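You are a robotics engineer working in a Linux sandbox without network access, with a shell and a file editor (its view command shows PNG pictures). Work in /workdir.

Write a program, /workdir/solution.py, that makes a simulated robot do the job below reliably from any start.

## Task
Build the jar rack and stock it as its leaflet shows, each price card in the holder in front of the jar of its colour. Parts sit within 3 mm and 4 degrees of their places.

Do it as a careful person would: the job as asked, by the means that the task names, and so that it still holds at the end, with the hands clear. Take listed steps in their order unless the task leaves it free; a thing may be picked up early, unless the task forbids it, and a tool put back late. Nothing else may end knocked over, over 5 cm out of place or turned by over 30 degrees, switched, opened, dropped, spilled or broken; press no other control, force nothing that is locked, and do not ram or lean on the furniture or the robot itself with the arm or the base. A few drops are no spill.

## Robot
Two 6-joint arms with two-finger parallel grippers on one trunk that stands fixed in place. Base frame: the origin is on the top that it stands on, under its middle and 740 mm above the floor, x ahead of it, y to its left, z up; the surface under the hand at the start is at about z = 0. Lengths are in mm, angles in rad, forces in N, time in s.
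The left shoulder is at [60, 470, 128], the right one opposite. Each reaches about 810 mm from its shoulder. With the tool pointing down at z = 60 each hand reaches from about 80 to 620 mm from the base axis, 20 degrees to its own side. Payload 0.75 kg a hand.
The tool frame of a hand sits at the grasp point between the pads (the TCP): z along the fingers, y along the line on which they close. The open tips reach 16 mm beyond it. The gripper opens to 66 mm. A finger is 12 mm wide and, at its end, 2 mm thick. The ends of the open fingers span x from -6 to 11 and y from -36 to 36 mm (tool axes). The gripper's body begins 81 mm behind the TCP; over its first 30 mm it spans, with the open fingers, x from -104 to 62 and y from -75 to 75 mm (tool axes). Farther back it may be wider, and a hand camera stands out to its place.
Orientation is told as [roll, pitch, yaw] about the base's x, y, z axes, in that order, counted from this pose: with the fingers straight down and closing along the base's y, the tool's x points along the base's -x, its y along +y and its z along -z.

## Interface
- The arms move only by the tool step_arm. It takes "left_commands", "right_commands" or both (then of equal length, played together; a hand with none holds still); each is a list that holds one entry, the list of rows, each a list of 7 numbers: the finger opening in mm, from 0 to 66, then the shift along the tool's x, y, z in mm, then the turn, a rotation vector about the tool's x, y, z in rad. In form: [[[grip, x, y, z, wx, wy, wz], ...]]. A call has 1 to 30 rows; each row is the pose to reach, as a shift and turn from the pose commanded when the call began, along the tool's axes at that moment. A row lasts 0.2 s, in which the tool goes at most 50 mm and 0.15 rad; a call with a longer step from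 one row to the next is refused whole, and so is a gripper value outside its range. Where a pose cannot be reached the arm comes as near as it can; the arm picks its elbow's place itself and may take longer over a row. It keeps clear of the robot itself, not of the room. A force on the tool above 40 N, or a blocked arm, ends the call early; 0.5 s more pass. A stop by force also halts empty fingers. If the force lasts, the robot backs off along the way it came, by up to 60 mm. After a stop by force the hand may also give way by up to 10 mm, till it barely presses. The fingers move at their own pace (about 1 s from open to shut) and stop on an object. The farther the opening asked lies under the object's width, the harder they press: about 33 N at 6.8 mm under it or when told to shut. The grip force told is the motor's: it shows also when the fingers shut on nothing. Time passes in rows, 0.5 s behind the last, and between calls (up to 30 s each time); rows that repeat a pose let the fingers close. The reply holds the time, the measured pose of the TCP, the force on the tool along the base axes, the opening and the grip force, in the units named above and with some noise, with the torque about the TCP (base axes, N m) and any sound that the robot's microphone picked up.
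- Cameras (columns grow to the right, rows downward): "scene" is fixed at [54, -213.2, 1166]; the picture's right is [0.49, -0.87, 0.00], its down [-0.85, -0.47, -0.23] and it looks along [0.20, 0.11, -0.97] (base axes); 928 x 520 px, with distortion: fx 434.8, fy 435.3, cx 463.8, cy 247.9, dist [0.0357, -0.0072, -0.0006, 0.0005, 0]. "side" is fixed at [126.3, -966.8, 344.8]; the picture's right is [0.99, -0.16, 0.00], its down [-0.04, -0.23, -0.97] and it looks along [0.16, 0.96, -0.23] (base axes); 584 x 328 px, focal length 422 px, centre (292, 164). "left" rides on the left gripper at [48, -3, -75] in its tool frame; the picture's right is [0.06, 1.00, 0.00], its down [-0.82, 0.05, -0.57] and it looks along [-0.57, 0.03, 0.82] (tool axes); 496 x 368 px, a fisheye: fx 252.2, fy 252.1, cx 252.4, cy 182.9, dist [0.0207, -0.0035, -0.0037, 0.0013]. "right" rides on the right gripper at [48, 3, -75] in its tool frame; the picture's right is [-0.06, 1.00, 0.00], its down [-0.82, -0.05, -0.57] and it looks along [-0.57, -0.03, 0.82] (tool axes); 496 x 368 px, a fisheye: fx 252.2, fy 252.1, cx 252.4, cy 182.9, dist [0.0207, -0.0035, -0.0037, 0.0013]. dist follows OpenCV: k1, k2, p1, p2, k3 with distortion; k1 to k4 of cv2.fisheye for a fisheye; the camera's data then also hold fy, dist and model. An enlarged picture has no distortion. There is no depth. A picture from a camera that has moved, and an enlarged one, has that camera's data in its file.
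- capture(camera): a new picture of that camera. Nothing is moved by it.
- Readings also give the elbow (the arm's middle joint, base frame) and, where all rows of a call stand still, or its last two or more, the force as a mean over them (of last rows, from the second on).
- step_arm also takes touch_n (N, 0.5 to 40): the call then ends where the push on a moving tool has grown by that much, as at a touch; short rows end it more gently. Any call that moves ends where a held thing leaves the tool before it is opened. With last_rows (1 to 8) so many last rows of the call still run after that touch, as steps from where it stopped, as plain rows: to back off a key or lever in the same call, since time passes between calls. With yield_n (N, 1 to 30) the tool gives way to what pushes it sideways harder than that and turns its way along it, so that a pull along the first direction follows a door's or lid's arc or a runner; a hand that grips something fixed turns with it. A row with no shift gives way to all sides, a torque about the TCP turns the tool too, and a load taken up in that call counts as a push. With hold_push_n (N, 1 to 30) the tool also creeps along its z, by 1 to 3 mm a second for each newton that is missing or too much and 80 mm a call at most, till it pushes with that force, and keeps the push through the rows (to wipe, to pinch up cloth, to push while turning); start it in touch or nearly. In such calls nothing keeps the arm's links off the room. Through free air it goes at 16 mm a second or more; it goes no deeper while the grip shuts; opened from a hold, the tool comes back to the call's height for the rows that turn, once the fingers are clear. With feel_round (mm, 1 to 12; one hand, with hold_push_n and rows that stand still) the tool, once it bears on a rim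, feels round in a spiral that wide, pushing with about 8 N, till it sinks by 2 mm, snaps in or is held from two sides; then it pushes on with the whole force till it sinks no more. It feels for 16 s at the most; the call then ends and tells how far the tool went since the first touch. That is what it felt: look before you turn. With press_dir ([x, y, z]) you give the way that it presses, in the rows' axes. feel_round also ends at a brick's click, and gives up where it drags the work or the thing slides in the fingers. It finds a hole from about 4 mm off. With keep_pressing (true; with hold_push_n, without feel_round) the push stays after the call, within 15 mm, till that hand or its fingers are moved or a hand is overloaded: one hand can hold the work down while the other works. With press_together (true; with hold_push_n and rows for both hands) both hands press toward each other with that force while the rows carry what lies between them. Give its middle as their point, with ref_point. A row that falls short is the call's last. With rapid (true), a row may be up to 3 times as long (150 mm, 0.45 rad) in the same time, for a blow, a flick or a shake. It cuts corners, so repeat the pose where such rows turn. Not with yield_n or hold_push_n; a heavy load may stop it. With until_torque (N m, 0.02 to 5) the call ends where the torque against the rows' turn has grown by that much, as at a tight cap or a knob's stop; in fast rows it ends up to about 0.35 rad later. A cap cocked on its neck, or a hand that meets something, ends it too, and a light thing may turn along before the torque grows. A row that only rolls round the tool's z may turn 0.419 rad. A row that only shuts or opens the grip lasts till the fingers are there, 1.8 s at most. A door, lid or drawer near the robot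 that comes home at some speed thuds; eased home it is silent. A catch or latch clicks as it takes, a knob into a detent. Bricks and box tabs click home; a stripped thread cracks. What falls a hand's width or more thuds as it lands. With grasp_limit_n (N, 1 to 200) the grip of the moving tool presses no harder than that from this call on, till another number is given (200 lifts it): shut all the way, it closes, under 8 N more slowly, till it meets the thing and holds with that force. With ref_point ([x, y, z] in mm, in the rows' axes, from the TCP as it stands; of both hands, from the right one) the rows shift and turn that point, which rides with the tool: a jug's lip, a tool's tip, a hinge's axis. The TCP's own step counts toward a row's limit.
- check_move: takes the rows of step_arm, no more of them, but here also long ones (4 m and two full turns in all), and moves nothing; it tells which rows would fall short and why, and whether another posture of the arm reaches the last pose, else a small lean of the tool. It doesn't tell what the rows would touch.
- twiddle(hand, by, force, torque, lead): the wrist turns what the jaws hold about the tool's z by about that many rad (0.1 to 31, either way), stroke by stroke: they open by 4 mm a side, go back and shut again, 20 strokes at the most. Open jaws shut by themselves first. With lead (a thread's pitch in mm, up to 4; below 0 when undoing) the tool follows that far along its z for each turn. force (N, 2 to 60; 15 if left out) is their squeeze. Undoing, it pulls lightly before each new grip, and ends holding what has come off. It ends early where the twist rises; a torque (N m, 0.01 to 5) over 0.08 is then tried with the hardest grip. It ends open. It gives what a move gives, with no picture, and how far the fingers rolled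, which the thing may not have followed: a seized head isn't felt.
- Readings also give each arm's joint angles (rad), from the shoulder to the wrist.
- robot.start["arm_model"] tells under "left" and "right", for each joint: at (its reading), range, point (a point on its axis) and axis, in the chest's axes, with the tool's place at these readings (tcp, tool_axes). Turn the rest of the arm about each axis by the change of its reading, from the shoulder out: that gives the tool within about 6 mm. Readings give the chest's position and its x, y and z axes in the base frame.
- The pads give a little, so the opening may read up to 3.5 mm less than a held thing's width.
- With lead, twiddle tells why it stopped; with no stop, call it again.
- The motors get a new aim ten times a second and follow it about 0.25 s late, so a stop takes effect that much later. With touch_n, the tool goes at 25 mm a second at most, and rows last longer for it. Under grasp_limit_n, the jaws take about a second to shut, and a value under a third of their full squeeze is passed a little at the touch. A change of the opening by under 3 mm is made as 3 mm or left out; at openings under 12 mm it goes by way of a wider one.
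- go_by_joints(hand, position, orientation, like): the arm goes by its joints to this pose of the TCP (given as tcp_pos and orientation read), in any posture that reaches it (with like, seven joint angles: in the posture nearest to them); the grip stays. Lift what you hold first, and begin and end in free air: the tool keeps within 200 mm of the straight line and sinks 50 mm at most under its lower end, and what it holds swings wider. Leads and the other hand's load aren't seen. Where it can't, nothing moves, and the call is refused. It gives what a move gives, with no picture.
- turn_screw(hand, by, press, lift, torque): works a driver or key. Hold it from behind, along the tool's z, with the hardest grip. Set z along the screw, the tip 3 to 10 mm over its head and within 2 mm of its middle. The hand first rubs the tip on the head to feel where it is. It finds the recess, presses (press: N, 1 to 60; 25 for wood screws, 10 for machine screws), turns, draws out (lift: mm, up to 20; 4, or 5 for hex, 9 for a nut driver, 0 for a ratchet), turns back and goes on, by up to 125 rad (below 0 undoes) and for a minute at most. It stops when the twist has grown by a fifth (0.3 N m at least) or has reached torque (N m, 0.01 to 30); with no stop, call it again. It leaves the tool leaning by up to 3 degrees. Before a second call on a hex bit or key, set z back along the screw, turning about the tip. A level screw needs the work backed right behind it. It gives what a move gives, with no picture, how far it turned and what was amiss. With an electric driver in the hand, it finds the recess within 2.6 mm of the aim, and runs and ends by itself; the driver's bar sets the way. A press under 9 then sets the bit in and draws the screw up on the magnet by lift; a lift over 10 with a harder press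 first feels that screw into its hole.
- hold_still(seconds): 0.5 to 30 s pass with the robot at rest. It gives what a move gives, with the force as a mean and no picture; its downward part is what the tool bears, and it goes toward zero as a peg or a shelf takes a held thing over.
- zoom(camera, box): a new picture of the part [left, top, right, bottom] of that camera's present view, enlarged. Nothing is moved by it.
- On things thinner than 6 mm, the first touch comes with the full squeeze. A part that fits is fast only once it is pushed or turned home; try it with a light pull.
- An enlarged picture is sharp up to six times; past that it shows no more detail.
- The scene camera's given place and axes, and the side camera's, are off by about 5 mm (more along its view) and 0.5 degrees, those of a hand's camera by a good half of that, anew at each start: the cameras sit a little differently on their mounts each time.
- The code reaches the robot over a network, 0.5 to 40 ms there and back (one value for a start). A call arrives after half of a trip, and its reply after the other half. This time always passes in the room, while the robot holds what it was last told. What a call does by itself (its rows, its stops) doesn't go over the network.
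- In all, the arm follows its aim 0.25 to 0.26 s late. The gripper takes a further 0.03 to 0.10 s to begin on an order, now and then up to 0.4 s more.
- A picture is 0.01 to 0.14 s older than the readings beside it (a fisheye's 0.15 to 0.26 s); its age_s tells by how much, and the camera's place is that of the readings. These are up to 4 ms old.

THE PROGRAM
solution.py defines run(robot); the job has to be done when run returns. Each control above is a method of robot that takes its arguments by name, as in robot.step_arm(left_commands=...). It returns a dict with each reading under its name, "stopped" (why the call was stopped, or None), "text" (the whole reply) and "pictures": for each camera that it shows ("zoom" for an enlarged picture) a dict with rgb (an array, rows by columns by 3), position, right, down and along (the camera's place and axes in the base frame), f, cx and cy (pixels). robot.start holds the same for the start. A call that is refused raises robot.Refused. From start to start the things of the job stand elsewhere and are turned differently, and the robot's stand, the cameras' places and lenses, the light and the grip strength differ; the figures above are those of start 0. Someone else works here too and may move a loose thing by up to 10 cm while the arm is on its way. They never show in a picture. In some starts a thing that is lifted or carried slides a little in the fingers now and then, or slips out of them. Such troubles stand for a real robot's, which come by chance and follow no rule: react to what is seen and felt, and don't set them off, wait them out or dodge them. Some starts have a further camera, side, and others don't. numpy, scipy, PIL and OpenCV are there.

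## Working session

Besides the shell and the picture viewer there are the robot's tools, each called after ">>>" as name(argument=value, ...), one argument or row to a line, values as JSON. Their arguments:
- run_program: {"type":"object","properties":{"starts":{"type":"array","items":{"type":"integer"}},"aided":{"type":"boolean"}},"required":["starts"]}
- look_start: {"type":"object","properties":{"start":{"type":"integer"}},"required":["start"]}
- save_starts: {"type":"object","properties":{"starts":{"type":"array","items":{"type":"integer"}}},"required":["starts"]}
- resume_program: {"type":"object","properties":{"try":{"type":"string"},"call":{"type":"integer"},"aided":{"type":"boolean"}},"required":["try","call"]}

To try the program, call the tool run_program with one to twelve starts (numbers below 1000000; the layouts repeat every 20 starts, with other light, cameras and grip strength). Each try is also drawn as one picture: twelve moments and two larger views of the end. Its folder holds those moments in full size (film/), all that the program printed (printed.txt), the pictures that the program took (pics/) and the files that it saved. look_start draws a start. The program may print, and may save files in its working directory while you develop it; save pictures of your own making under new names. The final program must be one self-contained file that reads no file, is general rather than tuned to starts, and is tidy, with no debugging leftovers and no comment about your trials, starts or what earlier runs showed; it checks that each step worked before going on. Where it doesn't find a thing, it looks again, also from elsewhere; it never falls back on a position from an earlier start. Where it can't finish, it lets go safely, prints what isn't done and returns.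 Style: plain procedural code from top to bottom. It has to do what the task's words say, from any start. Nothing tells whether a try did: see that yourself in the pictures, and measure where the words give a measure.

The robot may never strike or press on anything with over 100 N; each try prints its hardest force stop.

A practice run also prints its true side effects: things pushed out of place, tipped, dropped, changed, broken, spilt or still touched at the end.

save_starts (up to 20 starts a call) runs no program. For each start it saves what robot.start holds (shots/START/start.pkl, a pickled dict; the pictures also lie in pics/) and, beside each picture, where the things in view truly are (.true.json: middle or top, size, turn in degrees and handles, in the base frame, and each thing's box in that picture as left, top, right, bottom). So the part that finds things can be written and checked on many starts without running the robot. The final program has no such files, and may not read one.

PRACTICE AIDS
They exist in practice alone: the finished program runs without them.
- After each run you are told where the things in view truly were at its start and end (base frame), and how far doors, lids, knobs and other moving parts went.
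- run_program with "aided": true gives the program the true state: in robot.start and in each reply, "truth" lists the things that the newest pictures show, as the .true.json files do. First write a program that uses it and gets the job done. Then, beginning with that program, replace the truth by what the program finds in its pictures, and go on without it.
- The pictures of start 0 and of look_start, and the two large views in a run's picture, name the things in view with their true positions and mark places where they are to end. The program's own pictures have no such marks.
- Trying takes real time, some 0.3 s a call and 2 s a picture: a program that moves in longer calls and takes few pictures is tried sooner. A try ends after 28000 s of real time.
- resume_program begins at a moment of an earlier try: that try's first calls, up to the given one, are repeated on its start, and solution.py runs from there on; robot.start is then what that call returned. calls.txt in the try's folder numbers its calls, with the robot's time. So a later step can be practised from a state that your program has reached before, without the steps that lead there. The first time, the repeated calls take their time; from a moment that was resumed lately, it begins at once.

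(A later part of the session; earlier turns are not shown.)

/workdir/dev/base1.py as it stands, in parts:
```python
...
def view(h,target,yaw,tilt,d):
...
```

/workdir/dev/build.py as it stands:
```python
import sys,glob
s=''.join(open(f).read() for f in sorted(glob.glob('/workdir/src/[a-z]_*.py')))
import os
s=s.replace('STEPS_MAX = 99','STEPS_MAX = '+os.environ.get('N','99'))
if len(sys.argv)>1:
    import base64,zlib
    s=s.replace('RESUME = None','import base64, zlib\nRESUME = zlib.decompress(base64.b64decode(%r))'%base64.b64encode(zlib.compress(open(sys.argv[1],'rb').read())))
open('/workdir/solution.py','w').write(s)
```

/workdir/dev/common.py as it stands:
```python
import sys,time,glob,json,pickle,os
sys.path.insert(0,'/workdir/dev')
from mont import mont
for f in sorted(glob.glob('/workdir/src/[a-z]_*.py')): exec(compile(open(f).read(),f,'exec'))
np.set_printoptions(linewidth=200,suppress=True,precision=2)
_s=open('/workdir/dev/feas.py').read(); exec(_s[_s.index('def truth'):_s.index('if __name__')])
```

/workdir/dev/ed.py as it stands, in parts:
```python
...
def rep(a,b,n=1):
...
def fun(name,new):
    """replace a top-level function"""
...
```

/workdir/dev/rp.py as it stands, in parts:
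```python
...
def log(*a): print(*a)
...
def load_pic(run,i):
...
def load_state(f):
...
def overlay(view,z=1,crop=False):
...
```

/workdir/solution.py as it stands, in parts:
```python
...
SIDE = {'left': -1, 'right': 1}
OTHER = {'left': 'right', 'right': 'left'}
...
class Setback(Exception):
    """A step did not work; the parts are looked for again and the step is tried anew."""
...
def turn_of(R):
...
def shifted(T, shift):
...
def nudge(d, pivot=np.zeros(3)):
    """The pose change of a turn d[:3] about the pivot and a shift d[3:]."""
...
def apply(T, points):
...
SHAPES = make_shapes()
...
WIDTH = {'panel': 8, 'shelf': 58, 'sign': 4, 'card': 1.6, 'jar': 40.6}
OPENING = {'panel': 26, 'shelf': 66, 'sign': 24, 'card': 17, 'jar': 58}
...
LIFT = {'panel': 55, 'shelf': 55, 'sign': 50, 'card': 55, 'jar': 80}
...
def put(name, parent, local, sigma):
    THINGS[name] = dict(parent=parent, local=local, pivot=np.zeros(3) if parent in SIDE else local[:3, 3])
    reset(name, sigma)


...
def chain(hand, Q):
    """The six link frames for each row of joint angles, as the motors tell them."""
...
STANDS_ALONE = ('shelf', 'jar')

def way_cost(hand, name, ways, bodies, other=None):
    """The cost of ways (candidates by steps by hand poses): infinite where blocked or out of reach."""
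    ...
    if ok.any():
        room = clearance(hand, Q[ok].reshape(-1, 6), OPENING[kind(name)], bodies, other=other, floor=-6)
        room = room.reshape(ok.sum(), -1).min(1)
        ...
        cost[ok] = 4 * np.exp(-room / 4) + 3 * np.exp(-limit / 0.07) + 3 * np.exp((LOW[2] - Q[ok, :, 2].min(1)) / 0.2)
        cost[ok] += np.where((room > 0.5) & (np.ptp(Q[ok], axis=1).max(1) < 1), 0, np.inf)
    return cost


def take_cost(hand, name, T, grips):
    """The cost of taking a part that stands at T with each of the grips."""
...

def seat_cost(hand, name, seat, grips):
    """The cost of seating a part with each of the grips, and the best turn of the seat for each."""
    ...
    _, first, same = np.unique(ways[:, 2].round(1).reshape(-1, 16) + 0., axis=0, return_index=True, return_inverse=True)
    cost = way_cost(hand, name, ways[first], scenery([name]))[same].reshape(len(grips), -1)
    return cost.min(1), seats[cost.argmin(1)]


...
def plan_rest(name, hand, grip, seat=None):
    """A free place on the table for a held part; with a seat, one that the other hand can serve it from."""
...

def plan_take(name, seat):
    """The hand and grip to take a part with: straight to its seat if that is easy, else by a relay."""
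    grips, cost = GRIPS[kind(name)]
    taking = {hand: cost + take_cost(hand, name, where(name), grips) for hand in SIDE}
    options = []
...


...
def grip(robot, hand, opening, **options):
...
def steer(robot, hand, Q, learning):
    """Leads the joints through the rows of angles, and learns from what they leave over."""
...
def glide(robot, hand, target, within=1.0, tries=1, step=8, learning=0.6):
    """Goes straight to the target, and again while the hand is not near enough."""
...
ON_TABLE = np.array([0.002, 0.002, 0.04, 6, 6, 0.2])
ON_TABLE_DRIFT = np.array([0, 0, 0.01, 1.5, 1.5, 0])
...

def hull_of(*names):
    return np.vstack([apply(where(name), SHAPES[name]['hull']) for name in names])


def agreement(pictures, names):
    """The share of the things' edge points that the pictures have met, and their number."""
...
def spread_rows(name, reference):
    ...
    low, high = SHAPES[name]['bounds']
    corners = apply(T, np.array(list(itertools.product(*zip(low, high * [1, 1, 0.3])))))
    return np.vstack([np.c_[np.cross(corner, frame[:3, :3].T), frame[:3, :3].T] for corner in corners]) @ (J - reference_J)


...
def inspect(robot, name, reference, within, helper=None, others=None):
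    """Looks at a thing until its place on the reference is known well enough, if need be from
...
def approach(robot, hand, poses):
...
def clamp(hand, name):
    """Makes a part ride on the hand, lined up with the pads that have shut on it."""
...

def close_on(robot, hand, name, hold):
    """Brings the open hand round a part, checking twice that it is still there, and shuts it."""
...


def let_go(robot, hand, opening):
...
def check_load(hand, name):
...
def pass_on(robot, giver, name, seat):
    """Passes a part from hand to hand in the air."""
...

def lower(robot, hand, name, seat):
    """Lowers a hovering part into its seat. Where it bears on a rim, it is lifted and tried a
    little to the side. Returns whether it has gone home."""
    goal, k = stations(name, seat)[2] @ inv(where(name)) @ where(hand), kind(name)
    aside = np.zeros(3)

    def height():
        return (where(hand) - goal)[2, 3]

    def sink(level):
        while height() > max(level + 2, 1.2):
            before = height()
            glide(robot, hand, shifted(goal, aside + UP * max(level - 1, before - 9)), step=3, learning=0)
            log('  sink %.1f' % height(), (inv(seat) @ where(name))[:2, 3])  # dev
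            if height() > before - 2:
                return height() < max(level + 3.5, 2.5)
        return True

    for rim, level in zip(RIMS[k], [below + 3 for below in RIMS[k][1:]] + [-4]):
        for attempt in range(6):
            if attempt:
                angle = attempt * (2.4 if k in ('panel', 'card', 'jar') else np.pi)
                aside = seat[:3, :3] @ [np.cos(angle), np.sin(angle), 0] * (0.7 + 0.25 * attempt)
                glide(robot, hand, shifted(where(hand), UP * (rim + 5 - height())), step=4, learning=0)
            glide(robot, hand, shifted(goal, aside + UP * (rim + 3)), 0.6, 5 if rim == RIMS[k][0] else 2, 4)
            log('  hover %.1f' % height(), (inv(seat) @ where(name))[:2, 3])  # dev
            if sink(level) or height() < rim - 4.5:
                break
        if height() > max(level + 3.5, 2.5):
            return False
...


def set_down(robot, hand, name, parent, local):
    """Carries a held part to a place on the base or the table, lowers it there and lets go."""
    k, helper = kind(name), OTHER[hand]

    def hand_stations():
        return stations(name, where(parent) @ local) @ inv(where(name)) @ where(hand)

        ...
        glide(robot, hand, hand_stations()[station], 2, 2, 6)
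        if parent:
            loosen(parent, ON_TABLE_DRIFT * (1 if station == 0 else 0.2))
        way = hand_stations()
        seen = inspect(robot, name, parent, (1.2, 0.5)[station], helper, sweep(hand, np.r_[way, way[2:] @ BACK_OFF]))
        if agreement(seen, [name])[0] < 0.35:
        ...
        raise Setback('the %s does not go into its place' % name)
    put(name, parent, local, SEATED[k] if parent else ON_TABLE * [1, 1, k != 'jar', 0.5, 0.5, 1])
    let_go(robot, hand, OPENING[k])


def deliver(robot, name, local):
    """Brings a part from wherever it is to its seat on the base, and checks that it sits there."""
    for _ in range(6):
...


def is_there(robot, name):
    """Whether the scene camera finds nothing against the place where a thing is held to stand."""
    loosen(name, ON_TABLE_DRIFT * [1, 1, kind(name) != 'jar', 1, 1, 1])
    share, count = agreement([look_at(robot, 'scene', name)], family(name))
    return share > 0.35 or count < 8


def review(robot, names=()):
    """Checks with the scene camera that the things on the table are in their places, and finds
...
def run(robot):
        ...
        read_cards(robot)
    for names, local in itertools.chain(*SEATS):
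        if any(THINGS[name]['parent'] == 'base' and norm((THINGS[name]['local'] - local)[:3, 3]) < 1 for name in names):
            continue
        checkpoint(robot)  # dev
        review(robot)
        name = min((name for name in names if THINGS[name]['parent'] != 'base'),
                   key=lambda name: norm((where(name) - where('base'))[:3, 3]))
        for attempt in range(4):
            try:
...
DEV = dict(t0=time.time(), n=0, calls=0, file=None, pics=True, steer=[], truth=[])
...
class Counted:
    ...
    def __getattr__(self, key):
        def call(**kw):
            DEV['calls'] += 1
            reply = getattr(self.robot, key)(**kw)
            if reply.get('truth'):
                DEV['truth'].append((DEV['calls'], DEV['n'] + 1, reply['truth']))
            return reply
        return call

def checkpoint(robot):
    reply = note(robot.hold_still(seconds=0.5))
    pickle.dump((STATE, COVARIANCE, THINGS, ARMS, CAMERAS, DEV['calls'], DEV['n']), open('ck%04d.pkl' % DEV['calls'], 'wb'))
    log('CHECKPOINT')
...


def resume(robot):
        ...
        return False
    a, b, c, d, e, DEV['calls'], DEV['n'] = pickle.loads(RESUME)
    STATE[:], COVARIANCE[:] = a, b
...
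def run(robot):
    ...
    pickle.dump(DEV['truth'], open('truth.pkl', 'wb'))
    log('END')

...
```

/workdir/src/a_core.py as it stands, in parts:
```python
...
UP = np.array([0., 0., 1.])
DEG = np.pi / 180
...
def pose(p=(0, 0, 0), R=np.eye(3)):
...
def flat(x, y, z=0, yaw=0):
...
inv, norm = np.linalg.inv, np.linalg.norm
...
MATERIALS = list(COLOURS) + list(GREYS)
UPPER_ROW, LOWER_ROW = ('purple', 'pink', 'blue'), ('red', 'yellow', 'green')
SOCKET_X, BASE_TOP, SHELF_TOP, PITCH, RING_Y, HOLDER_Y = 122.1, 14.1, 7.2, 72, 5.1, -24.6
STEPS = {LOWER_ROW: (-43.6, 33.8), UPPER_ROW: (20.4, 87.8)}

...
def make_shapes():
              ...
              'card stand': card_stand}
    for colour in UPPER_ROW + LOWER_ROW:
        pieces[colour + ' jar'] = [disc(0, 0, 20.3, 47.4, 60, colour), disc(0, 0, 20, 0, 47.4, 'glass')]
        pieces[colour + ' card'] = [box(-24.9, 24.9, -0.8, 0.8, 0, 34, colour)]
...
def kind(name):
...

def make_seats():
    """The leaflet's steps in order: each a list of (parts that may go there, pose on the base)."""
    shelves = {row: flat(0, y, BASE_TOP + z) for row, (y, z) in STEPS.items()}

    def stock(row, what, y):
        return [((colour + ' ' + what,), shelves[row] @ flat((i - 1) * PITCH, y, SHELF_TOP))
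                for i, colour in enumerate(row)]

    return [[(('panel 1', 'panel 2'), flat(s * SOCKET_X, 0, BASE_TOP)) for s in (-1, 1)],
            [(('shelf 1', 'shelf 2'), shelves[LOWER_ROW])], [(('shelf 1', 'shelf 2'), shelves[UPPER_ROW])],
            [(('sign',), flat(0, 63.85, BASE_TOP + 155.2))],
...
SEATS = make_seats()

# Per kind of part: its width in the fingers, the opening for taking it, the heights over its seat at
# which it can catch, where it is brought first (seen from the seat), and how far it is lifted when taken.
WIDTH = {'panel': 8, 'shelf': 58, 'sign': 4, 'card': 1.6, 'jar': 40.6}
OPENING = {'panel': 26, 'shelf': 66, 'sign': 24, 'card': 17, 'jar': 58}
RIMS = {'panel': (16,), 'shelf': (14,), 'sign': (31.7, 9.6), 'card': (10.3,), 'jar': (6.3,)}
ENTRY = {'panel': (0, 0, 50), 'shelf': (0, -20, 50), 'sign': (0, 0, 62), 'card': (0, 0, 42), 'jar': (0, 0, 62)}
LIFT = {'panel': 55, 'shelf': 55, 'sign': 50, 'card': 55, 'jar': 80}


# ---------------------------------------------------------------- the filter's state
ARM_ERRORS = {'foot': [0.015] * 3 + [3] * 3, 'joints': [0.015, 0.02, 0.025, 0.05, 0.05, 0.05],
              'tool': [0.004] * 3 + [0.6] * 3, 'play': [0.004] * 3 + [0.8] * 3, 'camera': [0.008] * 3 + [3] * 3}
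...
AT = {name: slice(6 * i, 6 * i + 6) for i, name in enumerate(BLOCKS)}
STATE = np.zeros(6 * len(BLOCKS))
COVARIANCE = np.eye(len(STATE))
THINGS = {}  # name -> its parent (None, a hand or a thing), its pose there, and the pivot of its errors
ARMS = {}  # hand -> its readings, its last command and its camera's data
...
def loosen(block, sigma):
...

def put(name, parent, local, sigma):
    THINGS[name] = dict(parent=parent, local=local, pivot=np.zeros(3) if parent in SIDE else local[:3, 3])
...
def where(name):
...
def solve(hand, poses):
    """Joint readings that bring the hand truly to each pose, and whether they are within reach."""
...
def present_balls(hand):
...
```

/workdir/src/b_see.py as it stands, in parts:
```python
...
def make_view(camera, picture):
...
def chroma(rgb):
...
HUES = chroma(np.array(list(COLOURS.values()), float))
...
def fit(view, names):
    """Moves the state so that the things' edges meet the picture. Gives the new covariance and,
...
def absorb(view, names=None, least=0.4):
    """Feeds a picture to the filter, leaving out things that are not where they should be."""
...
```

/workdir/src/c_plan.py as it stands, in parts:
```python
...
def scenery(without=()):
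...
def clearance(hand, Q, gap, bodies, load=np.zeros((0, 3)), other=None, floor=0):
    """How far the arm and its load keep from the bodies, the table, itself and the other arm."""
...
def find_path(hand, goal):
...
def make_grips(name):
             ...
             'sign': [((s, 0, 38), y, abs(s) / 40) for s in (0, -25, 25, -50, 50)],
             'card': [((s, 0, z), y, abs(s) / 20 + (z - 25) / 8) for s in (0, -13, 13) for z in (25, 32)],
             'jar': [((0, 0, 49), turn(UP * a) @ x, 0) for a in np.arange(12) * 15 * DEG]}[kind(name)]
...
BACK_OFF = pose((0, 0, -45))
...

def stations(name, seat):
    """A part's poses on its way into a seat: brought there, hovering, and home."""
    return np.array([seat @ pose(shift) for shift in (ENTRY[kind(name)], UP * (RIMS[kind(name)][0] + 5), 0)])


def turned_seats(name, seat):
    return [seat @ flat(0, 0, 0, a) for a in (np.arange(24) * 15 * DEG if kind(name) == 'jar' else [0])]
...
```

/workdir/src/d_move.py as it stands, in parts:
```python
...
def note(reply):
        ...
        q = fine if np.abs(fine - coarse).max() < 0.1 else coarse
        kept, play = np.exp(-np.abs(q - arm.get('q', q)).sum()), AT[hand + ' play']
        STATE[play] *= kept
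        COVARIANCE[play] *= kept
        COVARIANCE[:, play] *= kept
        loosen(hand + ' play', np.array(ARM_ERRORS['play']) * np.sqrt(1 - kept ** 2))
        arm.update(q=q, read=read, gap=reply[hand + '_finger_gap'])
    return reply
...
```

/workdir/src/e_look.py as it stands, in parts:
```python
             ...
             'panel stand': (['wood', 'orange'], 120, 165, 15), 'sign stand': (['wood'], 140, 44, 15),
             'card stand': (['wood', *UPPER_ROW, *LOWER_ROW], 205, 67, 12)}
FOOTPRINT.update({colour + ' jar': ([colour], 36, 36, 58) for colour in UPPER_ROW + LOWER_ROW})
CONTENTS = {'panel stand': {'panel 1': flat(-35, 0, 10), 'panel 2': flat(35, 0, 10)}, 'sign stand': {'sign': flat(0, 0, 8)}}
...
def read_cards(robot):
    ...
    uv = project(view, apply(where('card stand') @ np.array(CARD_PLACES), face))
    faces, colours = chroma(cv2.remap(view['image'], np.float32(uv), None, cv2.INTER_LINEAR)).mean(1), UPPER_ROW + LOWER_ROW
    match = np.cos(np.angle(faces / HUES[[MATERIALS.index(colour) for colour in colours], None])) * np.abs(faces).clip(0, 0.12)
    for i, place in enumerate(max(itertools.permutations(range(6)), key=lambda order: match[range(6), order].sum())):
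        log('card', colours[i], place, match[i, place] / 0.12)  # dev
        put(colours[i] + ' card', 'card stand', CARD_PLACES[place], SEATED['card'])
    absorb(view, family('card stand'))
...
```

```bash
cd /workdir; cat > /tmp/f.py <<'E'
import sys; sys.path.insert(0,'/workdir/dev')
from rp import *
for s in (34,38,42,46):
    load_state('019_start6/s%03d.pkl'%s)
    name='panel 1'; giver='left'; taker='right'
    seat=where('base')@[l for n,l in SEATS[0] if norm((THINGS['panel 2']['local']-l)[:3,3])>1][0]
    given=inv(where(name))@where(giver)
    tot,_,taken,T=plan_pass(name,giver,given[None],np.zeros(1),seat)
    print(s,tot,'T',T[:3,3],'now',where(name)[:3,3],ARMS['right']['q'],ARMS['right']['gap'])
    ARMS['right']['gap']=26
    tgt=where(name)@taken@BACK_OFF
    Q,ok=solve(taker,tgt); print(Q,ok)
    bodies,other=scenery([None]),present_balls(giver)
    print(clearance(taker,np.array([ARMS[taker]['q'],Q[0]]),26,bodies,other=other,floor=45),clearance(taker,Q,26,bodies,floor=45))
    t=time.time(); print(find_path(taker,Q[0]),time.time()-t)
E
python3 /tmp/f.py
```

```text
34 1.6056365970290558 T [291.62 -85.54 121.28] now [392.07 -17.22 147.35] [ 0.42 -0.12  2.05 -0.45  1.16 -0.14] 65.9
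[[ 1.33  0.76  0.19 -0.56  2.22 -2.56]] [False]
[ 40.   -11.54] [-11.54]
[array([ 0.42, -0.12,  2.05, -0.45,  1.16, -0.14]), array([ 0.51, -0.19,  1.67, -0.42,  1.6 , -0.25]), array([ 1.33,  0.76,  0.19, -0.56,  2.22, -2.56])] 0.10303473472595215
38 1.6056775385800732 T [255.04 114.76 132.3 ] now [279.37 -74.14 110.92] [ 0.42 -0.12  2.05 -0.45  1.16 -0.14] 25.9
[[ 1.4   0.17  1.13 -0.28  1.87 -2.53]] [ True]
[40.    8.25] [8.25]
[array([ 0.42, -0.12,  2.05, -0.45,  1.16, -0.14]), array([ 1.36, -0.16,  0.76, -0.01,  1.42, -1.93]), array([ 1.4 ,  0.17,  1.13, -0.28,  1.87, -2.53])] 0.136763334274292
42 1.6056603933368225 T [370.26 174.7  141.43] now [346.96  95.97  94.87] [ 0.42 -0.12  2.05 -0.45  1.16 -0.14] 25.9
[[ 1.12  0.77  0.19 -0.12  1.99  2.53]] [False]
[40.   -1.75] [-1.75]
[array([ 0.42, -0.12,  2.05, -0.45,  1.16, -0.14]), array([ 1.12,  0.77,  0.19, -0.12,  1.99,  2.53])] 0.02615642547607422
46 1.6056513614420949 T [311.05 196.9  150.62] now [265.6  117.54 123.87] [ 0.42 -0.12  2.05 -0.45  1.16 -0.14] 25.9
[[ 1.26  0.47  0.65 -0.19  1.63  1.82]] [ True]
[40.    8.25] [8.25]
[array([ 0.42, -0.12,  2.05, -0.45,  1.16, -0.14]), array([ 1.11,  0.04,  0.86, -0.3 ,  1.39,  1.87]), array([ 1.26,  0.47,  0.65, -0.19,  1.63,  1.82])] 0.1393904685974121
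```

```bash
cd /workdir; cat > /tmp/f.py <<'E'
import sys; sys.path.insert(0,'/workdir/dev')
from rp import *
for s in (34,38,42,46):
    load_state('019_start6/s%03d.pkl'%s)
    name='panel 1'; giver='left'; taker='right'
    seat=where('base')@[l for n,l in SEATS[0] if norm((THINGS['panel 2']['local']-l)[:3,3])>1][0]
    given=inv(where(name))@where(giver)
    G,c=GRIPS['panel']; tot=c+seat_cost(taker,name,seat,G)[0]
    ARMS['right']['gap']=26
    print(s,'giver q',ARMS[giver]['q'],where(name)[:3,2])
    n=0
    for j in np.argsort(tot)[:200]:
        if np.isfinite(tot[j]) and grips_fit(name,given,G[j]):
            tgt=where(name)@G[j]@BACK_OFF
            Q,ok=solve(taker,tgt)
            bodies,other=scenery([None]),present_balls(giver)
            print('  ',j,tot[j].round(2),Q,ok,clearance(taker,Q,26,bodies,other=other,floor=45),ok[0] and find_path(taker,Q[0]) is not None)
            n+=1
            if n>3: break
E
python3 /tmp/f.py; sed -n 104,113p runs/019_start6/calls.txt
```

```text
34 giver q [0.91 0.52 0.94 0.26 1.39 1.31] [-0.38  0.22  0.9 ]
   109 1.61 [[ 1.33  0.76  0.19 -0.56  2.22 -2.56]] [False] [-11.54] False
   107 1.66 [[ 1.38  0.76  0.19 -0.65  2.13 -2.57]] [False] [-6.95] False
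   105 1.82 [[ 1.42  0.53  0.64 -0.67  1.87 -2.42]] [ True] [8.2] True
   104 1.86 [[ 1.42  0.54  0.63 -0.66  1.87  0.72]] [ True] [8.21] True
38 giver q [1.13 0.57 0.95 0.25 1.33 1.83] [-0.25  0.11  0.96]
   109 1.61 [[ 1.4   0.17  1.13 -0.28  1.87 -2.53]] [ True] [8.25] True
   107 1.66 [[ 1.45  0.07  1.28 -0.35  1.73 -2.48]] [ True] [8.2] True
   105 1.82 [[ 1.5  -0.02  1.43 -0.43  1.59 -2.42]] [ True] [8.2] True
   104 1.86 [[ 1.5  -0.02  1.43 -0.43  1.59  0.72]] [ True] [8.21] True
42 giver q [0.93 0.16 1.64 0.04 0.98 2.63] [-0.17 -0.1   0.98]
   109 1.61 [[ 1.12  0.77  0.19 -0.12  1.99  2.53]] [False] [-1.75] False
   107 1.66 [[ 1.08  0.6   0.48 -0.02  1.76  2.54]] [ True] [8.2] True
   105 1.82 [[1.04 0.42 0.84 0.07 1.49 2.5 ]] [ True] [8.2] True
   104 1.86 [[ 1.04  0.42  0.83  0.07  1.5  -0.64]] [ True] [8.21] True
46 giver q [ 1.37  0.13  1.68 -0.61  1.34 -2.23] [-0.29 -0.28  0.92]
   109 1.61 [[ 1.26  0.47  0.65 -0.19  1.63  1.82]] [ True] [8.25] True
   107 1.66 [[ 1.19  0.43  0.72 -0.03  1.57  1.77]] [ True] [8.2] True
   105 1.82 [[1.12 0.4  0.77 0.13 1.53 1.7 ]] [ True] [8.2] True
   104 1.86 [[ 1.12  0.4   0.77  0.12  1.54 -1.44]] [ True] [8.21] True
104 197.4 s step_arm
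105 198.7 s step_arm
106 200.2 s step_arm
107 201.8 s step_arm
108 208.5 s step_arm
109 211.2 s step_arm
110 211.3 s zoom
111 211.4 s zoom
112 212.9 s step_arm
113 217.1 s capture
```

```bash
cd /workdir; PYTHONPATH=dev python3 - <<'E'
from ed import *
rep('''UPPER_ROW, LOWER_ROW = ('purple', 'pink', 'blue'), ('red', 'yellow', 'green')
''','''ROWS = {'shelf 2': ('purple', 'pink', 'blue'), 'shelf 1': ('red', 'yellow', 'green')}
SWEETS = ROWS['shelf 2'] + ROWS['shelf 1']
''')
rep('''STEPS = {LOWER_ROW: (-43.6, 33.8), UPPER_ROW: (20.4, 87.8)}''','''STEPS = {'shelf 1': (-43.6, 33.8), 'shelf 2': (20.4, 87.8)}''')
rep("    for colour in UPPER_ROW + LOWER_ROW:\n        pieces","    for colour in SWEETS:\n        pieces")
fun('make_seats','''
def make_seats():
    """The parts in the leaflet's order, each with what it rests on and its pose there."""
    seats = {'panel 2': ('base', flat(-SOCKET_X, 0, BASE_TOP)), 'panel 1': ('base', flat(SOCKET_X, 0, BASE_TOP))}
    seats.update({shelf: ('base', flat(0, y, BASE_TOP + z)) for shelf, (y, z) in STEPS.items()})
    seats['sign'] = ('base', flat(0, 63.85, BASE_TOP + 155.2))
    for (what, y), shelf, i in itertools.product(((' card', HOLDER_Y), (' jar', RING_Y)), ROWS, range(3)):
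        seats[ROWS[shelf][i] + what] = (shelf, flat((i - 1) * PITCH, y, SHELF_TOP))
    return seats
''')
rep('''# Per kind of part: its width in the fingers, the opening for taking it, the heights over its seat at
# which it can catch, where it is brought first (seen from the seat), and how far it is lifted when taken.
''','''# Per kind of part: its width in the fingers, the opening for taking it, the heights over its seat at
# which it can catch, where it is brought first (seen from the seat), how far it is lifted when taken,
# and the height over its seat to which the soft arm is aimed last.
''')
rep("'card': (0, 0, 42)","'card': (0, 0, 30)")
rep("'card': 55, 'jar': 80}\n","'card': 55, 'jar': 80}\nLAST_AIM = {'panel': -5, 'shelf': -5, 'sign': -5, 'card': 2.5, 'jar': -2}\n")
rep('''def put(name, parent''','''def relax(block, sigma, kept):
    """Lets an error fade to the kept share, and be replaced by a new one."""
    at = AT[block]
    STATE[at] *= kept
    COVARIANCE[at] *= kept
    COVARIANCE[:, at] *= kept
    loosen(block, np.array(sigma) * np.sqrt(1 - kept ** 2))


def put(name, parent''')
rep('''        kept, play = np.exp(-np.abs(q - arm.get('q', q)).sum()), AT[hand + ' play']
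        STATE[play] *= kept
        COVARIANCE[play] *= kept
        COVARIANCE[:, play] *= kept
        loosen(hand + ' play', np.array(ARM_ERRORS['play']) * np.sqrt(1 - kept ** 2))
''','''        relax(hand + ' play', ARM_ERRORS['play'], np.exp(-np.abs(q - arm.get('q', q)).sum()))
''')
rep("'card': [((s, 0, z), y, abs(s) / 20 + (z - 25) / 8) for s in (0, -13, 13) for z in (25, 32)]",
    "'card': [((s, 0, z), y, abs(s) / 20 + (z - 25) / 12) for s in (0, -13, 13) for z in (25, 31, 37)]")
fun('stations','''
def stations(name, seat):
    """A part's poses on its way into a seat: brought there, hovering, and where it is let go."""
    k = kind(name)
    return np.array([seat @ pose(shift) for shift in (ENTRY[k], UP * (RIMS[k][0] + 5), UP * max(0, LAST_AIM[k]))])
''')
rep("*UPPER_ROW, *LOWER_ROW]","*SWEETS]")
rep("for colour in UPPER_ROW + LOWER_ROW})","for colour in SWEETS})")
rep('''    faces, colours = chroma(cv2.remap(view['image'], np.float32(uv), None, cv2.INTER_LINEAR)).mean(1), UPPER_ROW + LOWER_ROW
    match = np.cos(np.angle(faces / HUES[[MATERIALS.index(colour) for colour in colours], None]))''','''    faces = chroma(cv2.remap(view['image'], np.float32(uv), None, cv2.INTER_LINEAR)).mean(1)
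    match = np.cos(np.angle(faces / HUES[[MATERIALS.index(colour) for colour in SWEETS], None]))''')
rep("log('card', colours[i]","log('card', SWEETS[i]")
rep("put(colours[i] + ' card'","put(SWEETS[i] + ' card'")
E
cat > /tmp/f.py <<'E'
import sys; sys.path.insert(0,'/workdir/dev')
from rp import *
import re
# lean of the pink card from the probe pictures, parented to the shelf
L=open('/workdir/runs/022_start2/log.txt').read()
print([l[:60] for l in L.split('\n') if 'pic' in l])
print(sorted(os.listdir('/workdir/runs/022_start2/pics'))[::2])
E
python3 /tmp/f.py
```

```text
['   4  192    pic 1 left f590 base 0.93/22 panel1 0.79/31 she', '   5  193    pic 2 right f398 base 0.64/100 panel1 0.75/28 s', '   6  194    pic 3 scene f3562 base 0.73/228 panel1 0.61/46 ', '  15  204    pic 4 left f609 base 0.86/43 panel1 0.64/48 she', '  16  205    pic 5 right f437 base 0.69/137 panel1 0.80/30 s', '  17  206    pic 6 scene f3566 base 0.78/270 panel1 0.54/46 ', '  20  210    pic 7 left f823 base 0.88/68 sign 0.93/30 shelf', '  21  211    pic 8 right f435 panel2 0.00/8 shelf1 0.76/160 ', '  22  212    pic 9 scene f3562 base 0.78/176 panel1 0.74/67 ', '  30  220    pic 10 left f823 base 0.88/68 sign 0.93/26 shel', '  31  221    pic 11 right f361 panel2 0.03/6 signst 0.83/9 s', '  32  222    pic 12 scene f3569 base 0.79/182 panel1 0.70/68', '  33  223    pic 13 left f821 base 0.88/68 sign 0.92/26 shel', '  34  224    pic 14 right f358 panel2 0.21/7 signst 0.76/10 ', '  35  225    pic 15 scene f3566 base 0.79/180 panel1 0.72/68', '  43  232    pic 16 left f819 base 0.90/68 sign 0.92/25 shel', '  44  233    pic 17 right f353 panel2 0.65/8 signst 0.83/9 s', '  45  234    pic 18 scene f3566 base 0.78/178 panel1 0.73/68', '  46  235    pic 19 left f826 base 0.90/67 sign 0.93/26 shel', '  47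  236    pic 20 right f352 panel2 0.65/8 signst 0.84/9 s', '  48  237    pic 21 scene f3569 base 0.76/180 panel1 0.74/68', '  56  244    pic 22 left f823 base 0.90/68 sign 0.93/26 shel', '  57  245    pic 23 right f360 panel2 0.45/6 signst 0.85/8 s', '  58  247    pic 24 scene f3566 base 0.78/180 panel1 0.74/68', '  59  247    pic 25 left f820 base 0.90/68 sign 0.93/26 shel', '  60  248    pic 26 right f360 panel2 0.45/6 signst 0.85/8 s', '  61  249    pic 27 scene f3569 base 0.76/181 panel1 0.74/68', '  68  257    pic 28 left f820 base 0.89/68 sign 0.92/26 shel', '  69  258    pic 29 right f357 panel2 0.56/6 signst 0.82/8 s', '  70  259    pic 30 scene f3569 base 0.75/179 panel1 0.74/69']
['564_zoom.json', '565_zoom.json', '567_zoom.json', '576_zoom.json', '577_zoom.json', '578_zoom.json', '581_zoom.json', '582_zoom.json', '583_zoom.json', '587_right.json', '590_zoom.json', '591_zoom.json', '592_zoom.json', '593_zoom.json', '594_zoom.json', '595_zoom.json', '596_zoom.json', '600_right.json', '603_zoom.json', '604_zoom.json', '605_zoom.json', '606_zoom.json', '607_zoom.json', '608_zoom.json', '609_zoom.json', '613_right.json', '616_zoom.json', '617_zoom.json', '618_zoom.json', '619_zoom.json', '620_zoom.json', '621_zoom.json', '622_zoom.json', '626_right.json', '629_zoom.json', '630_zoom.json', '631_zoom.json', '632_zoom.json']
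```

```bash
cd /workdir; cat > /tmp/f.py <<'E'
import sys; sys.path.insert(0,'/workdir/dev')
from rp import *
ims=[]
for s,p0 in ((10,591),(16,604),(22,617),(28,630)):
  for use in ((0,1,2),(1,),('z',)):
    load_state('022_start2/s%03d.pkl'%s)
    up=max(('shelf 1','shelf 2'),key=lambda n:where(n)[2,3])
    relax(up,SEATED['shelf'],0)
    put('pink card',up,SEATS['pink card'][1],SEATED['card'])
    for k in use:
        cam='right' if k=='z' else ('left','right','scene')[k]
        p,rgb=load_pic('022_start2',p0+(-1 if k=='z' else k)); p['rgb']=rgb
        v=make_view(cam,p); sh=absorb(v) if 0 else None
        names=list(THINGS); cov,sh=fit(v,names); COVARIANCE[:]=cov
        if cam=='right' and len(use)==1: cv2.imwrite('/tmp/l%d%s.png'%(s,k),overlay(v,1.5))
    e=STATE[AT['pink card']]; top=(inv(where(up)@SEATS['pink card'][1])@where('pink card')@[0,0,34,1])[1]
    print(s,use,e[:3]/DEG,e[3:],'top %.2f'%top,'shelf',STATE[AT[up]][3:],np.round(sh['pink card'],2))
E
python3 /tmp/f.py; python3 dev/mont.py 2 /tmp/l101.png /tmp/l161.png /tmp/l10z.png /tmp/l16z.png
```

```text
10 (0, 1, 2) [ 4.19 -0.24 -0.02] [-0.27 -0.06  0.17] top -2.54 shelf [ 0.69 -0.51  0.74] [0.7 7. ]
10 (1,) [ 4.56 -0.19 -0.02] [-0.64  0.01  0.06] top -2.70 shelf [ 0.67 -0.55  0.37] [ 0.73 40.8 ]
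10 ('z',) [ 1.93  0.02 -0.03] [ 0.03 -0.04 -0.  ] top -1.18 shelf [ 0.44 -0.91 -0.06] [ 0.1 21.6]
16 (0, 1, 2) [-4.45 -0.23 -0.27] [-0.31  0.09  0.22] top 2.72 shelf [0.69 0.04 0.85] [0.72 5.8 ]
16 (1,) [-4.31 -0.23 -0.23] [-0.54  0.06  0.04] top 2.62 shelf [ 0.64 -0.26  0.39] [ 0.76 40.8 ]
16 ('z',) [-4.28 -0.14 -0.07] [-0.32 -0.04  0.01] top 2.50 shelf [ 0.06 -0.29  0.  ] [ 0.45 44.6 ]
22 (0, 1, 2) [ 3.91 -0.06  0.1 ] [-0.33  0.03  0.01] top -2.29 shelf [0.7  0.03 0.82] [0.75 7.  ]
22 (1,) [ 3.95 -0.14 -0.05] [-0.55 -0.07  0.07] top -2.41 shelf [ 0.59 -0.28  0.38] [ 0.79 40.8 ]
22 ('z',) [3.49 0.06 0.02] [-0.02  0.02  0.  ] top -2.05 shelf [-0.3  -0.79  0.03] [ 0.23 21.6 ]
28 (0, 1, 2) [-4.37 -0.21 -0.23] [-0.34  0.07  0.24] top 2.66 shelf [ 0.69 -0.09  0.87] [0.74 7.  ]
28 (1,) [-4.24 -0.29 -0.15] [-0.64  0.05  0.05] top 2.57 shelf [ 0.64 -0.26  0.46] [ 0.74 40.8 ]
28 ('z',) [-4.07 -0.    0.05] [-0.    0.09  0.  ] top 2.51 shelf [ 0.3  -0.41  0.  ] [ 0.45 20.6 ]
```

```bash
cd /workdir; PYTHONPATH=dev python3 - <<'E'
from ed import *
rep("'card': 2.5, 'jar': -2}","'card': 4.5, 'jar': -2}")
rep("'card': [((s, 0, z), y, abs(s) / 20 + (z - 25) / 12) for s in (0, -13, 13) for z in (25, 31, 37)]",
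    "'card': [((s, 0, z), y, abs(s) / 20 + cost) for s in (0, -13, 13) for z, cost in ((25, 0), (34, 0.7), (38, 2.3))]")
rep("corners = apply(T, np.array(list(itertools.product(*zip(low, high * [1, 1, 0.3])))))",
    "corners = apply(T, np.array(list(itertools.product(*zip(low, high * [1, 1, 0.3 if THINGS[name]['parent'] in SIDE else 1])))))")
rep('''def hull_of(''','''def unsettle(name, share=1.):
    """Allows for a thing, and all that it rests on, to have shifted a little."""
    parent = THINGS[name]['parent']
    if parent is None:
        loosen(name, share * ON_TABLE_DRIFT * [1, 1, kind(name) != 'jar', 1, 1, 1])
    elif parent not in SIDE:
        relax(name, THINGS[name]['sigma'], np.sqrt(1 - share ** 2 / 2))
        unsettle(parent, share)


def hull_of(''')
rep("THINGS[name] = dict(parent=parent, local=local, pivot=","THINGS[name] = dict(parent=parent, local=local, sigma=sigma, pivot=")
fun('close_on','''
def stance(name):
    """Where a part is to be gripped: as it stands, but upright for a card that leans in its holder."""
    thing = THINGS[name]
    return where(thing['parent']) @ thing['local'] if thing['parent'] in ROWS and kind(name) == 'card' else where(name)


def close_on(robot, hand, name, hold):
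    """Brings the open hand round a part, checking twice that it is still there, and shuts it."""
    grip(robot, hand, OPENING[kind(name)])
    approach(robot, hand, stance(name) @ hold @ np.array([BACK_OFF, np.eye(4)]))
    for back, share in ((45, 1), (22, 0.3)):
        glide(robot, hand, stance(name) @ hold @ pose((0, 0, -back)), 2, 2)
        unsettle(name, share)
        share, count = agreement(inspect(robot, name, hand, 1.0), [name])
        if share < 0.4 and count > 3:
            raise Setback('the %s is not where it was' % name)
    glide(robot, hand, stance(name) @ hold @ pose((0, 0, -5)), 1.5, 2, 5)
    glide(robot, hand, stance(name) @ hold, 0.7 if kind(name) == 'card' else 1.0, 3, 3)
    log('at grip', name, turn_of(inv(where(name) @ hold) @ where(hand)) / DEG, (inv(where(name) @ hold) @ where(hand))[:3, 3])  # dev
    grip(robot, hand, 0)
    log('gap %.1f' % ARMS[hand]['gap'])  # dev
    if not -4 < ARMS[hand]['gap'] - WIDTH[kind(name)] < 2.5:
        gap = ARMS[hand]['gap']
        let_go(robot, hand, OPENING[kind(name)])
        raise Setback('the fingers shut to %.0f mm on the %s' % (gap, name))
    clamp(hand, name)
''')
fun('lower','''
def lower(robot, hand, name, seat):
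    """Lowers a hovering part into its seat. Where it bears on a rim, it is lifted and tried a
    little to the side. Returns whether it has gone home."""
    goal, k, aside = seat @ inv(where(name)) @ where(hand), kind(name), np.zeros(3)

    def height():
        return (where(hand) - goal)[2, 3]

    for rim, aim in zip(RIMS[k], [below + 2 for below in RIMS[k][1:]] + [LAST_AIM[k]]):
        for attempt in range(6):
            if attempt:
                angle = attempt * (2.4 if k in ('panel', 'card', 'jar') else np.pi)
                aside = seat[:3, :3] @ [np.cos(angle), np.sin(angle), 0] * (0.7 + 0.25 * attempt)
                glide(robot, hand, shifted(where(hand), UP * (rim + 5 - height())), step=4, learning=0)
            glide(robot, hand, shifted(goal, aside + UP * (rim + 3)), 0.6, 5 if rim == RIMS[k][0] else 2, 4)
            log('  hover %.1f' % height(), (inv(seat) @ where(name))[:2, 3])  # dev
            before = np.inf
            while max(aim, 0) + 1.2 < height() < before - 2:
                before = height()
                glide(robot, hand, shifted(goal, aside + UP * max(aim, before - 9)), step=3, learning=0)
                log('  sink %.1f' % height(), (inv(seat) @ where(name))[:2, 3])  # dev
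            if height() < rim - 2.8:
                break
        if height() > max(aim, 0) + (3 if aim == LAST_AIM[k] else 5):
            return False
    steer(robot, hand, [ARMS[hand]['q']], 0)
    return True
''')
rep('''        if parent:
            loosen(parent, ON_TABLE_DRIFT * (1 if station == 0 else 0.2))
''','''        if parent:
            unsettle(parent, 1 if station == 0 else 0.2)
''')
rep('''    if parent:
        loosen(parent, ON_TABLE_DRIFT)
''','''    if parent:
        unsettle(parent)
''')
fun('deliver','''
def misfit(robot, name):
    """Measures how far a part is off its seat: its middle in mm, and its turn in degrees."""
    support, k = SEATS[name][0], kind(name)
    put(name, support, THINGS[name]['local'], np.add(SEATED[k], (0.015, 0.015, 0, 0.2, 0.2, 2)))
    helper = min(SIDE, key=lambda hand: norm((where(hand) - where(name))[:3, 3]))
    share, count = agreement(inspect(robot, name, support, 0.5 if k == 'card' else 0.9, helper), [name])
    log('seated', name, share, count, STATE[AT[name]][:3] / DEG, STATE[AT[name]][3:])  # dev
    if share < 0.4:
        raise Setback('the %s is not to be seen in its place' % name)
    error = nudge(STATE[AT[name]])
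    middle = THINGS[name]['local'][:3, :3] @ SHAPES[name]['bounds'].mean(0)
    return norm(apply(error, middle[None]) - middle), norm(turn_of(error)) / DEG


def deliver(robot, name):
    """Brings a part from wherever it is to its seat, till it is seen to sit there."""
    support, local = SEATS[name]
    for _ in range(7):
        seat, hand = where(support) @ local, THINGS[name]['parent']
        if hand == support:
            off, turned = misfit(robot, name)
            if off < 2.5 and turned < 3:
                put(name, support, THINGS[name]['local'], SEATED[kind(name)])
                return
        if hand not in SIDE:
            leans = hand == support and kind(name) == 'card' and off < 2.5
            cost, hand, hold = plan_take(name, stance(name), seat)
            log('plan', name, cost, hand, hold if hold is None else hold[:3, 3])  # dev
            if not np.isfinite(cost):
                raise Setback('the %s is out of reach' % name)
            close_on(robot, hand, name, hold)
            if leans:
                release(robot, hand, name, support, local)
                continue
            lift(robot, hand, name)
        hold = inv(where(name)) @ where(hand)
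        cost, turned = seat_cost(hand, name, seat, hold[None], -2)
        if np.isfinite(cost[0]):
            set_down(robot, hand, name, support, inv(where(support)) @ turned[0])
            continue
        spot = plan_rest(name, hand, hold, seat) if kind(name) in STANDS_ALONE else None
        if spot is not None:
            set_down(robot, hand, name, None, spot)
        else:
            pass_on(robot, hand, name, seat)
    raise Setback('the %s does not come to sit in its place' % name)
''')
fun('take','''
def lift(robot, hand, name):
    start = where(hand)
    for height in (20, LIFT[kind(name)]):
        glide(robot, hand, shifted(start, UP * height), step=3 + height / 8)
    check_load(hand, name)


def release(robot, hand, name, parent, local):
    k = kind(name)
    put(name, parent, local, SEATED[k] if parent else ON_TABLE * [1, 1, k != 'jar', 0.5, 0.5, 1])
    let_go(robot, hand, OPENING[k])
''')
rep('''    put(name, parent, local, SEATED[k] if parent else ON_TABLE * [1, 1, k != 'jar', 0.5, 0.5, 1])
    let_go(robot, hand, OPENING[k])


def misfit''','''    release(robot, hand, name, parent, local)


def misfit''')
rep("    k, helper = kind(name), OTHER[hand]\n\n","\n")
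rep("(1.2, 0.5)[station], helper, sweep","(1.2, 0.5)[station], OTHER[hand], sweep")
rep("def way_cost(hand, name, ways, bodies, other=None):","def way_cost(hand, name, ways, bodies, least=0.5):")
rep("bodies, other=other, floor=-6)","bodies, floor=-6)")
rep("np.where((room > 0.5) &","np.where((room > least) &")
rep("def seat_cost(hand, name, seat, grips):","def seat_cost(hand, name, seat, grips, least=0.5):")
rep("ways[first], scenery([name]))[same]","ways[first], scenery([name]), least)[same]")
rep("def plan_take(name, seat):","def plan_take(name, T, seat):")
rep("take_cost(hand, name, where(name), grips) for hand","take_cost(hand, name, T, grips) for hand")
rep('''    loosen(name, ON_TABLE_DRIFT * [1, 1, kind(name) != 'jar', 1, 1, 1])
    share, count = agreement([look_at''','''    unsettle(name)
    share, count = agreement([look_at''')
rep('''    for names, local in itertools.chain(*SEATS):
        if any(THINGS[name]['parent'] == 'base' and norm((THINGS[name]['local'] - local)[:3, 3]) < 1 for name in names):
            continue
        checkpoint(robot)  # dev
        review(robot)
        name = min((name for name in names if THINGS[name]['parent'] != 'base'),
                   key=lambda name: norm((where(name) - where('base'))[:3, 3]))
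''','''    for step, name in enumerate(list(SEATS) + [colour + ' card' for colour in SWEETS]):
        if step < DEV.get('step', 0): continue  # dev
        checkpoint(robot, step)  # dev
        if step < len(SEATS):
            review(robot)
''')
rep("deliver(robot, name, local)\n                break","deliver(robot, name)\n                break")
rep("def checkpoint(robot):","def checkpoint(robot, step):")
rep("DEV['calls'], DEV['n']), open('ck%04d.pkl'","DEV['calls'], DEV['n'], step), open('ck%04d.pkl'")
rep("DEV['calls'], DEV['n'] = pickle.loads","DEV['calls'], DEV['n'], DEV['step'] = pickle.loads")
rep('''            if reply.get('truth'):
                DEV['truth'].append((DEV['calls'], DEV['n'] + 1, reply['truth']))
''','''            if reply.get('truth') and (not DEV['truth'] or DEV['truth'][-1][2] != reply['truth']):
                DEV['truth'].append((DEV['calls'], DEV['n'] + 1, reply['truth']))
            DEV['real'] = DEV.get('real', 0) + time.time() - t0
''')
rep('''            DEV['calls'] += 1
''','''            DEV['calls'] += 1
            t0 = time.time()
''')
rep("    log('END')","    log('END', 'robot %.0f s, cpu %.0f s' % (DEV.get('real', 0), time.process_time()))")
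E
grep -n "take(robot" src/*.py; python3 dev/build.py; cat > dev/fake.py <<'E'
import sys,ast,builtins
src=open('/workdir/solution.py').read(); tree=ast.parse(src)
top=set(dir(builtins))
def bound(n):
    s=set()
    for x in ast.walk(n):
        if isinstance(x,ast.Name) and isinstance(x.ctx,(ast.Store,ast.Del)): s.add(x.id)
        elif isinstance(x,ast.arg): s.add(x.arg)
        elif isinstance(x,(ast.FunctionDef,ast.ClassDef)): s.add(x.name)
        elif isinstance(x,ast.alias): s.add((x.asname or x.name).split('.')[0])
        elif isinstance(x,ast.ExceptHandler) and x.name: s.add(x.name)
    return s
for n in tree.body: top|= {n.name} if isinstance(n,(ast.FunctionDef,ast.ClassDef)) else bound(n)
used=set()
for n in tree.body:
    b=bound(n); loads={x.id for x in ast.walk(n) if isinstance(x,ast.Name) and isinstance(x.ctx,ast.Load)}; used|=loads
    for u in loads-b-top: print('undefined',u,'in',getattr(n,'name',n.lineno))
    if isinstance(n,ast.FunctionDef):
        for u in b-loads-{n.name,'_'}: print('unused local',u,'in',n.name)
        for u in (b-{n.name})&top-set(dir(builtins)): print('shadow',u,'in',n.name)
print('unused top',top-used-set(dir(builtins)))
E
python3 dev/fake.py
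```

```text
shadow x in flat
shadow y in flat
shadow i in spin
shadow outline in prism
shadow x in disc
shadow y in disc
shadow x in socket
shadow y in socket
shadow outline in tab
shadow colour in make_shapes
shadow name in make_shapes
shadow y in make_shapes
shadow name in kind
shadow i in make_seats
shadow y in make_seats
shadow name in put
shadow name in held_by
shadow hand in held_by
shadow i in locate
shadow name in locate
shadow name in where
shadow hand in shoulder
shadow hand in chain
shadow lift in unchain
shadow hand in unchain
shadow hand in arm_errors
shadow error in arm_errors
shadow hand in links
shadow hand in solve
shadow x in balls
shadow y in balls
shadow hand in present_balls
shadow half in snap
shadow name in outline
shadow rise in edge_peaks
shadow name in fit
shadow name in absorb
shadow x in patches
shadow name in patches
shadow hand in patches
shadow y in patches
shadow name in scenery
shadow hand in clearance
shadow name in load_of
shadow hand in load_of
shadow i in find_path
shadow hand in find_path
shadow x in make_grips
shadow grip in make_grips
shadow name in make_grips
shadow y in make_grips
shadow name in way_cost
shadow hand in way_cost
shadow lift in take_cost
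shadow name in take_cost
shadow hand in take_cost
shadow name in stations
shadow name in turned_seats
shadow name in seat_cost
shadow hand in seat_cost
shadow name in grips_fit
shadow i in meeting
shadow grip in meeting
shadow name in meeting
shadow hand in meeting
shadow i in plan_pass
shadow name in plan_pass
shadow i in plan_rest
shadow grip in plan_rest
shadow name in plan_rest
shadow hand in plan_rest
shadow grip in plan_take
shadow name in plan_take
shadow hand in plan_take
shadow hand in note
shadow hand in begin
shadow error in begin
shadow hand in send
shadow hand in grip
shadow hand in steer
shadow hand in miss
shadow hand in glide
shadow hand in go_by_joints
shadow hand in travel
shadow hand in parking
shadow hand in park
shadow hand in rise
shadow name in family
shadow name in carrier
shadow name in unsettle
shadow name in hull_of
shadow name in agreement
shadow name in try_poses
shadow x in find_in
shadow name in find_in
shadow y in find_in
shadow name in survey
shadow hand in survey
shadow name in unpin
shadow hand in viewpoints
shadow i in calibrate
shadow name in calibrate
shadow hand in calibrate
shadow x in read_cards
shadow colour in read_cards
shadow i in read_cards
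shadow hand in read_cards
shadow name in spread_rows
shadow name in best_viewpoint
shadow hand in best_viewpoint
shadow name in look_at
shadow name in inspect
shadow hand in sweep
shadow hand in make_way
shadow hand in approach
shadow name in clamp
shadow hand in clamp
shadow name in stance
shadow name in close_on
shadow hand in close_on
shadow hand in let_go
shadow name in check_load
shadow hand in check_load
shadow name in lift
shadow hand in lift
shadow name in release
shadow hand in release
shadow name in pass_on
shadow name in lower
shadow hand in lower
shadow name in set_down
shadow hand in set_down
shadow name in misfit
shadow hand in misfit
shadow error in misfit
shadow name in deliver
shadow hand in deliver
shadow name in is_there
shadow name in review
shadow name in recover
shadow hand in recover
shadow colour in run
shadow name in run
shadow hand in run
shadow x in log
shadow hand in trace_steer
unused local head in trace_move
shadow hand in trace_move
unused local reply in checkpoint
unused local robot in resume
unused top {'os'}
```

```bash
cd /workdir; sed -i '/shadow/d' dev/fake.py; python3 dev/fake.py
```

```text
unused local head in trace_move
unused local reply in checkpoint
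unused local robot in resume
unused top {'os'}
```

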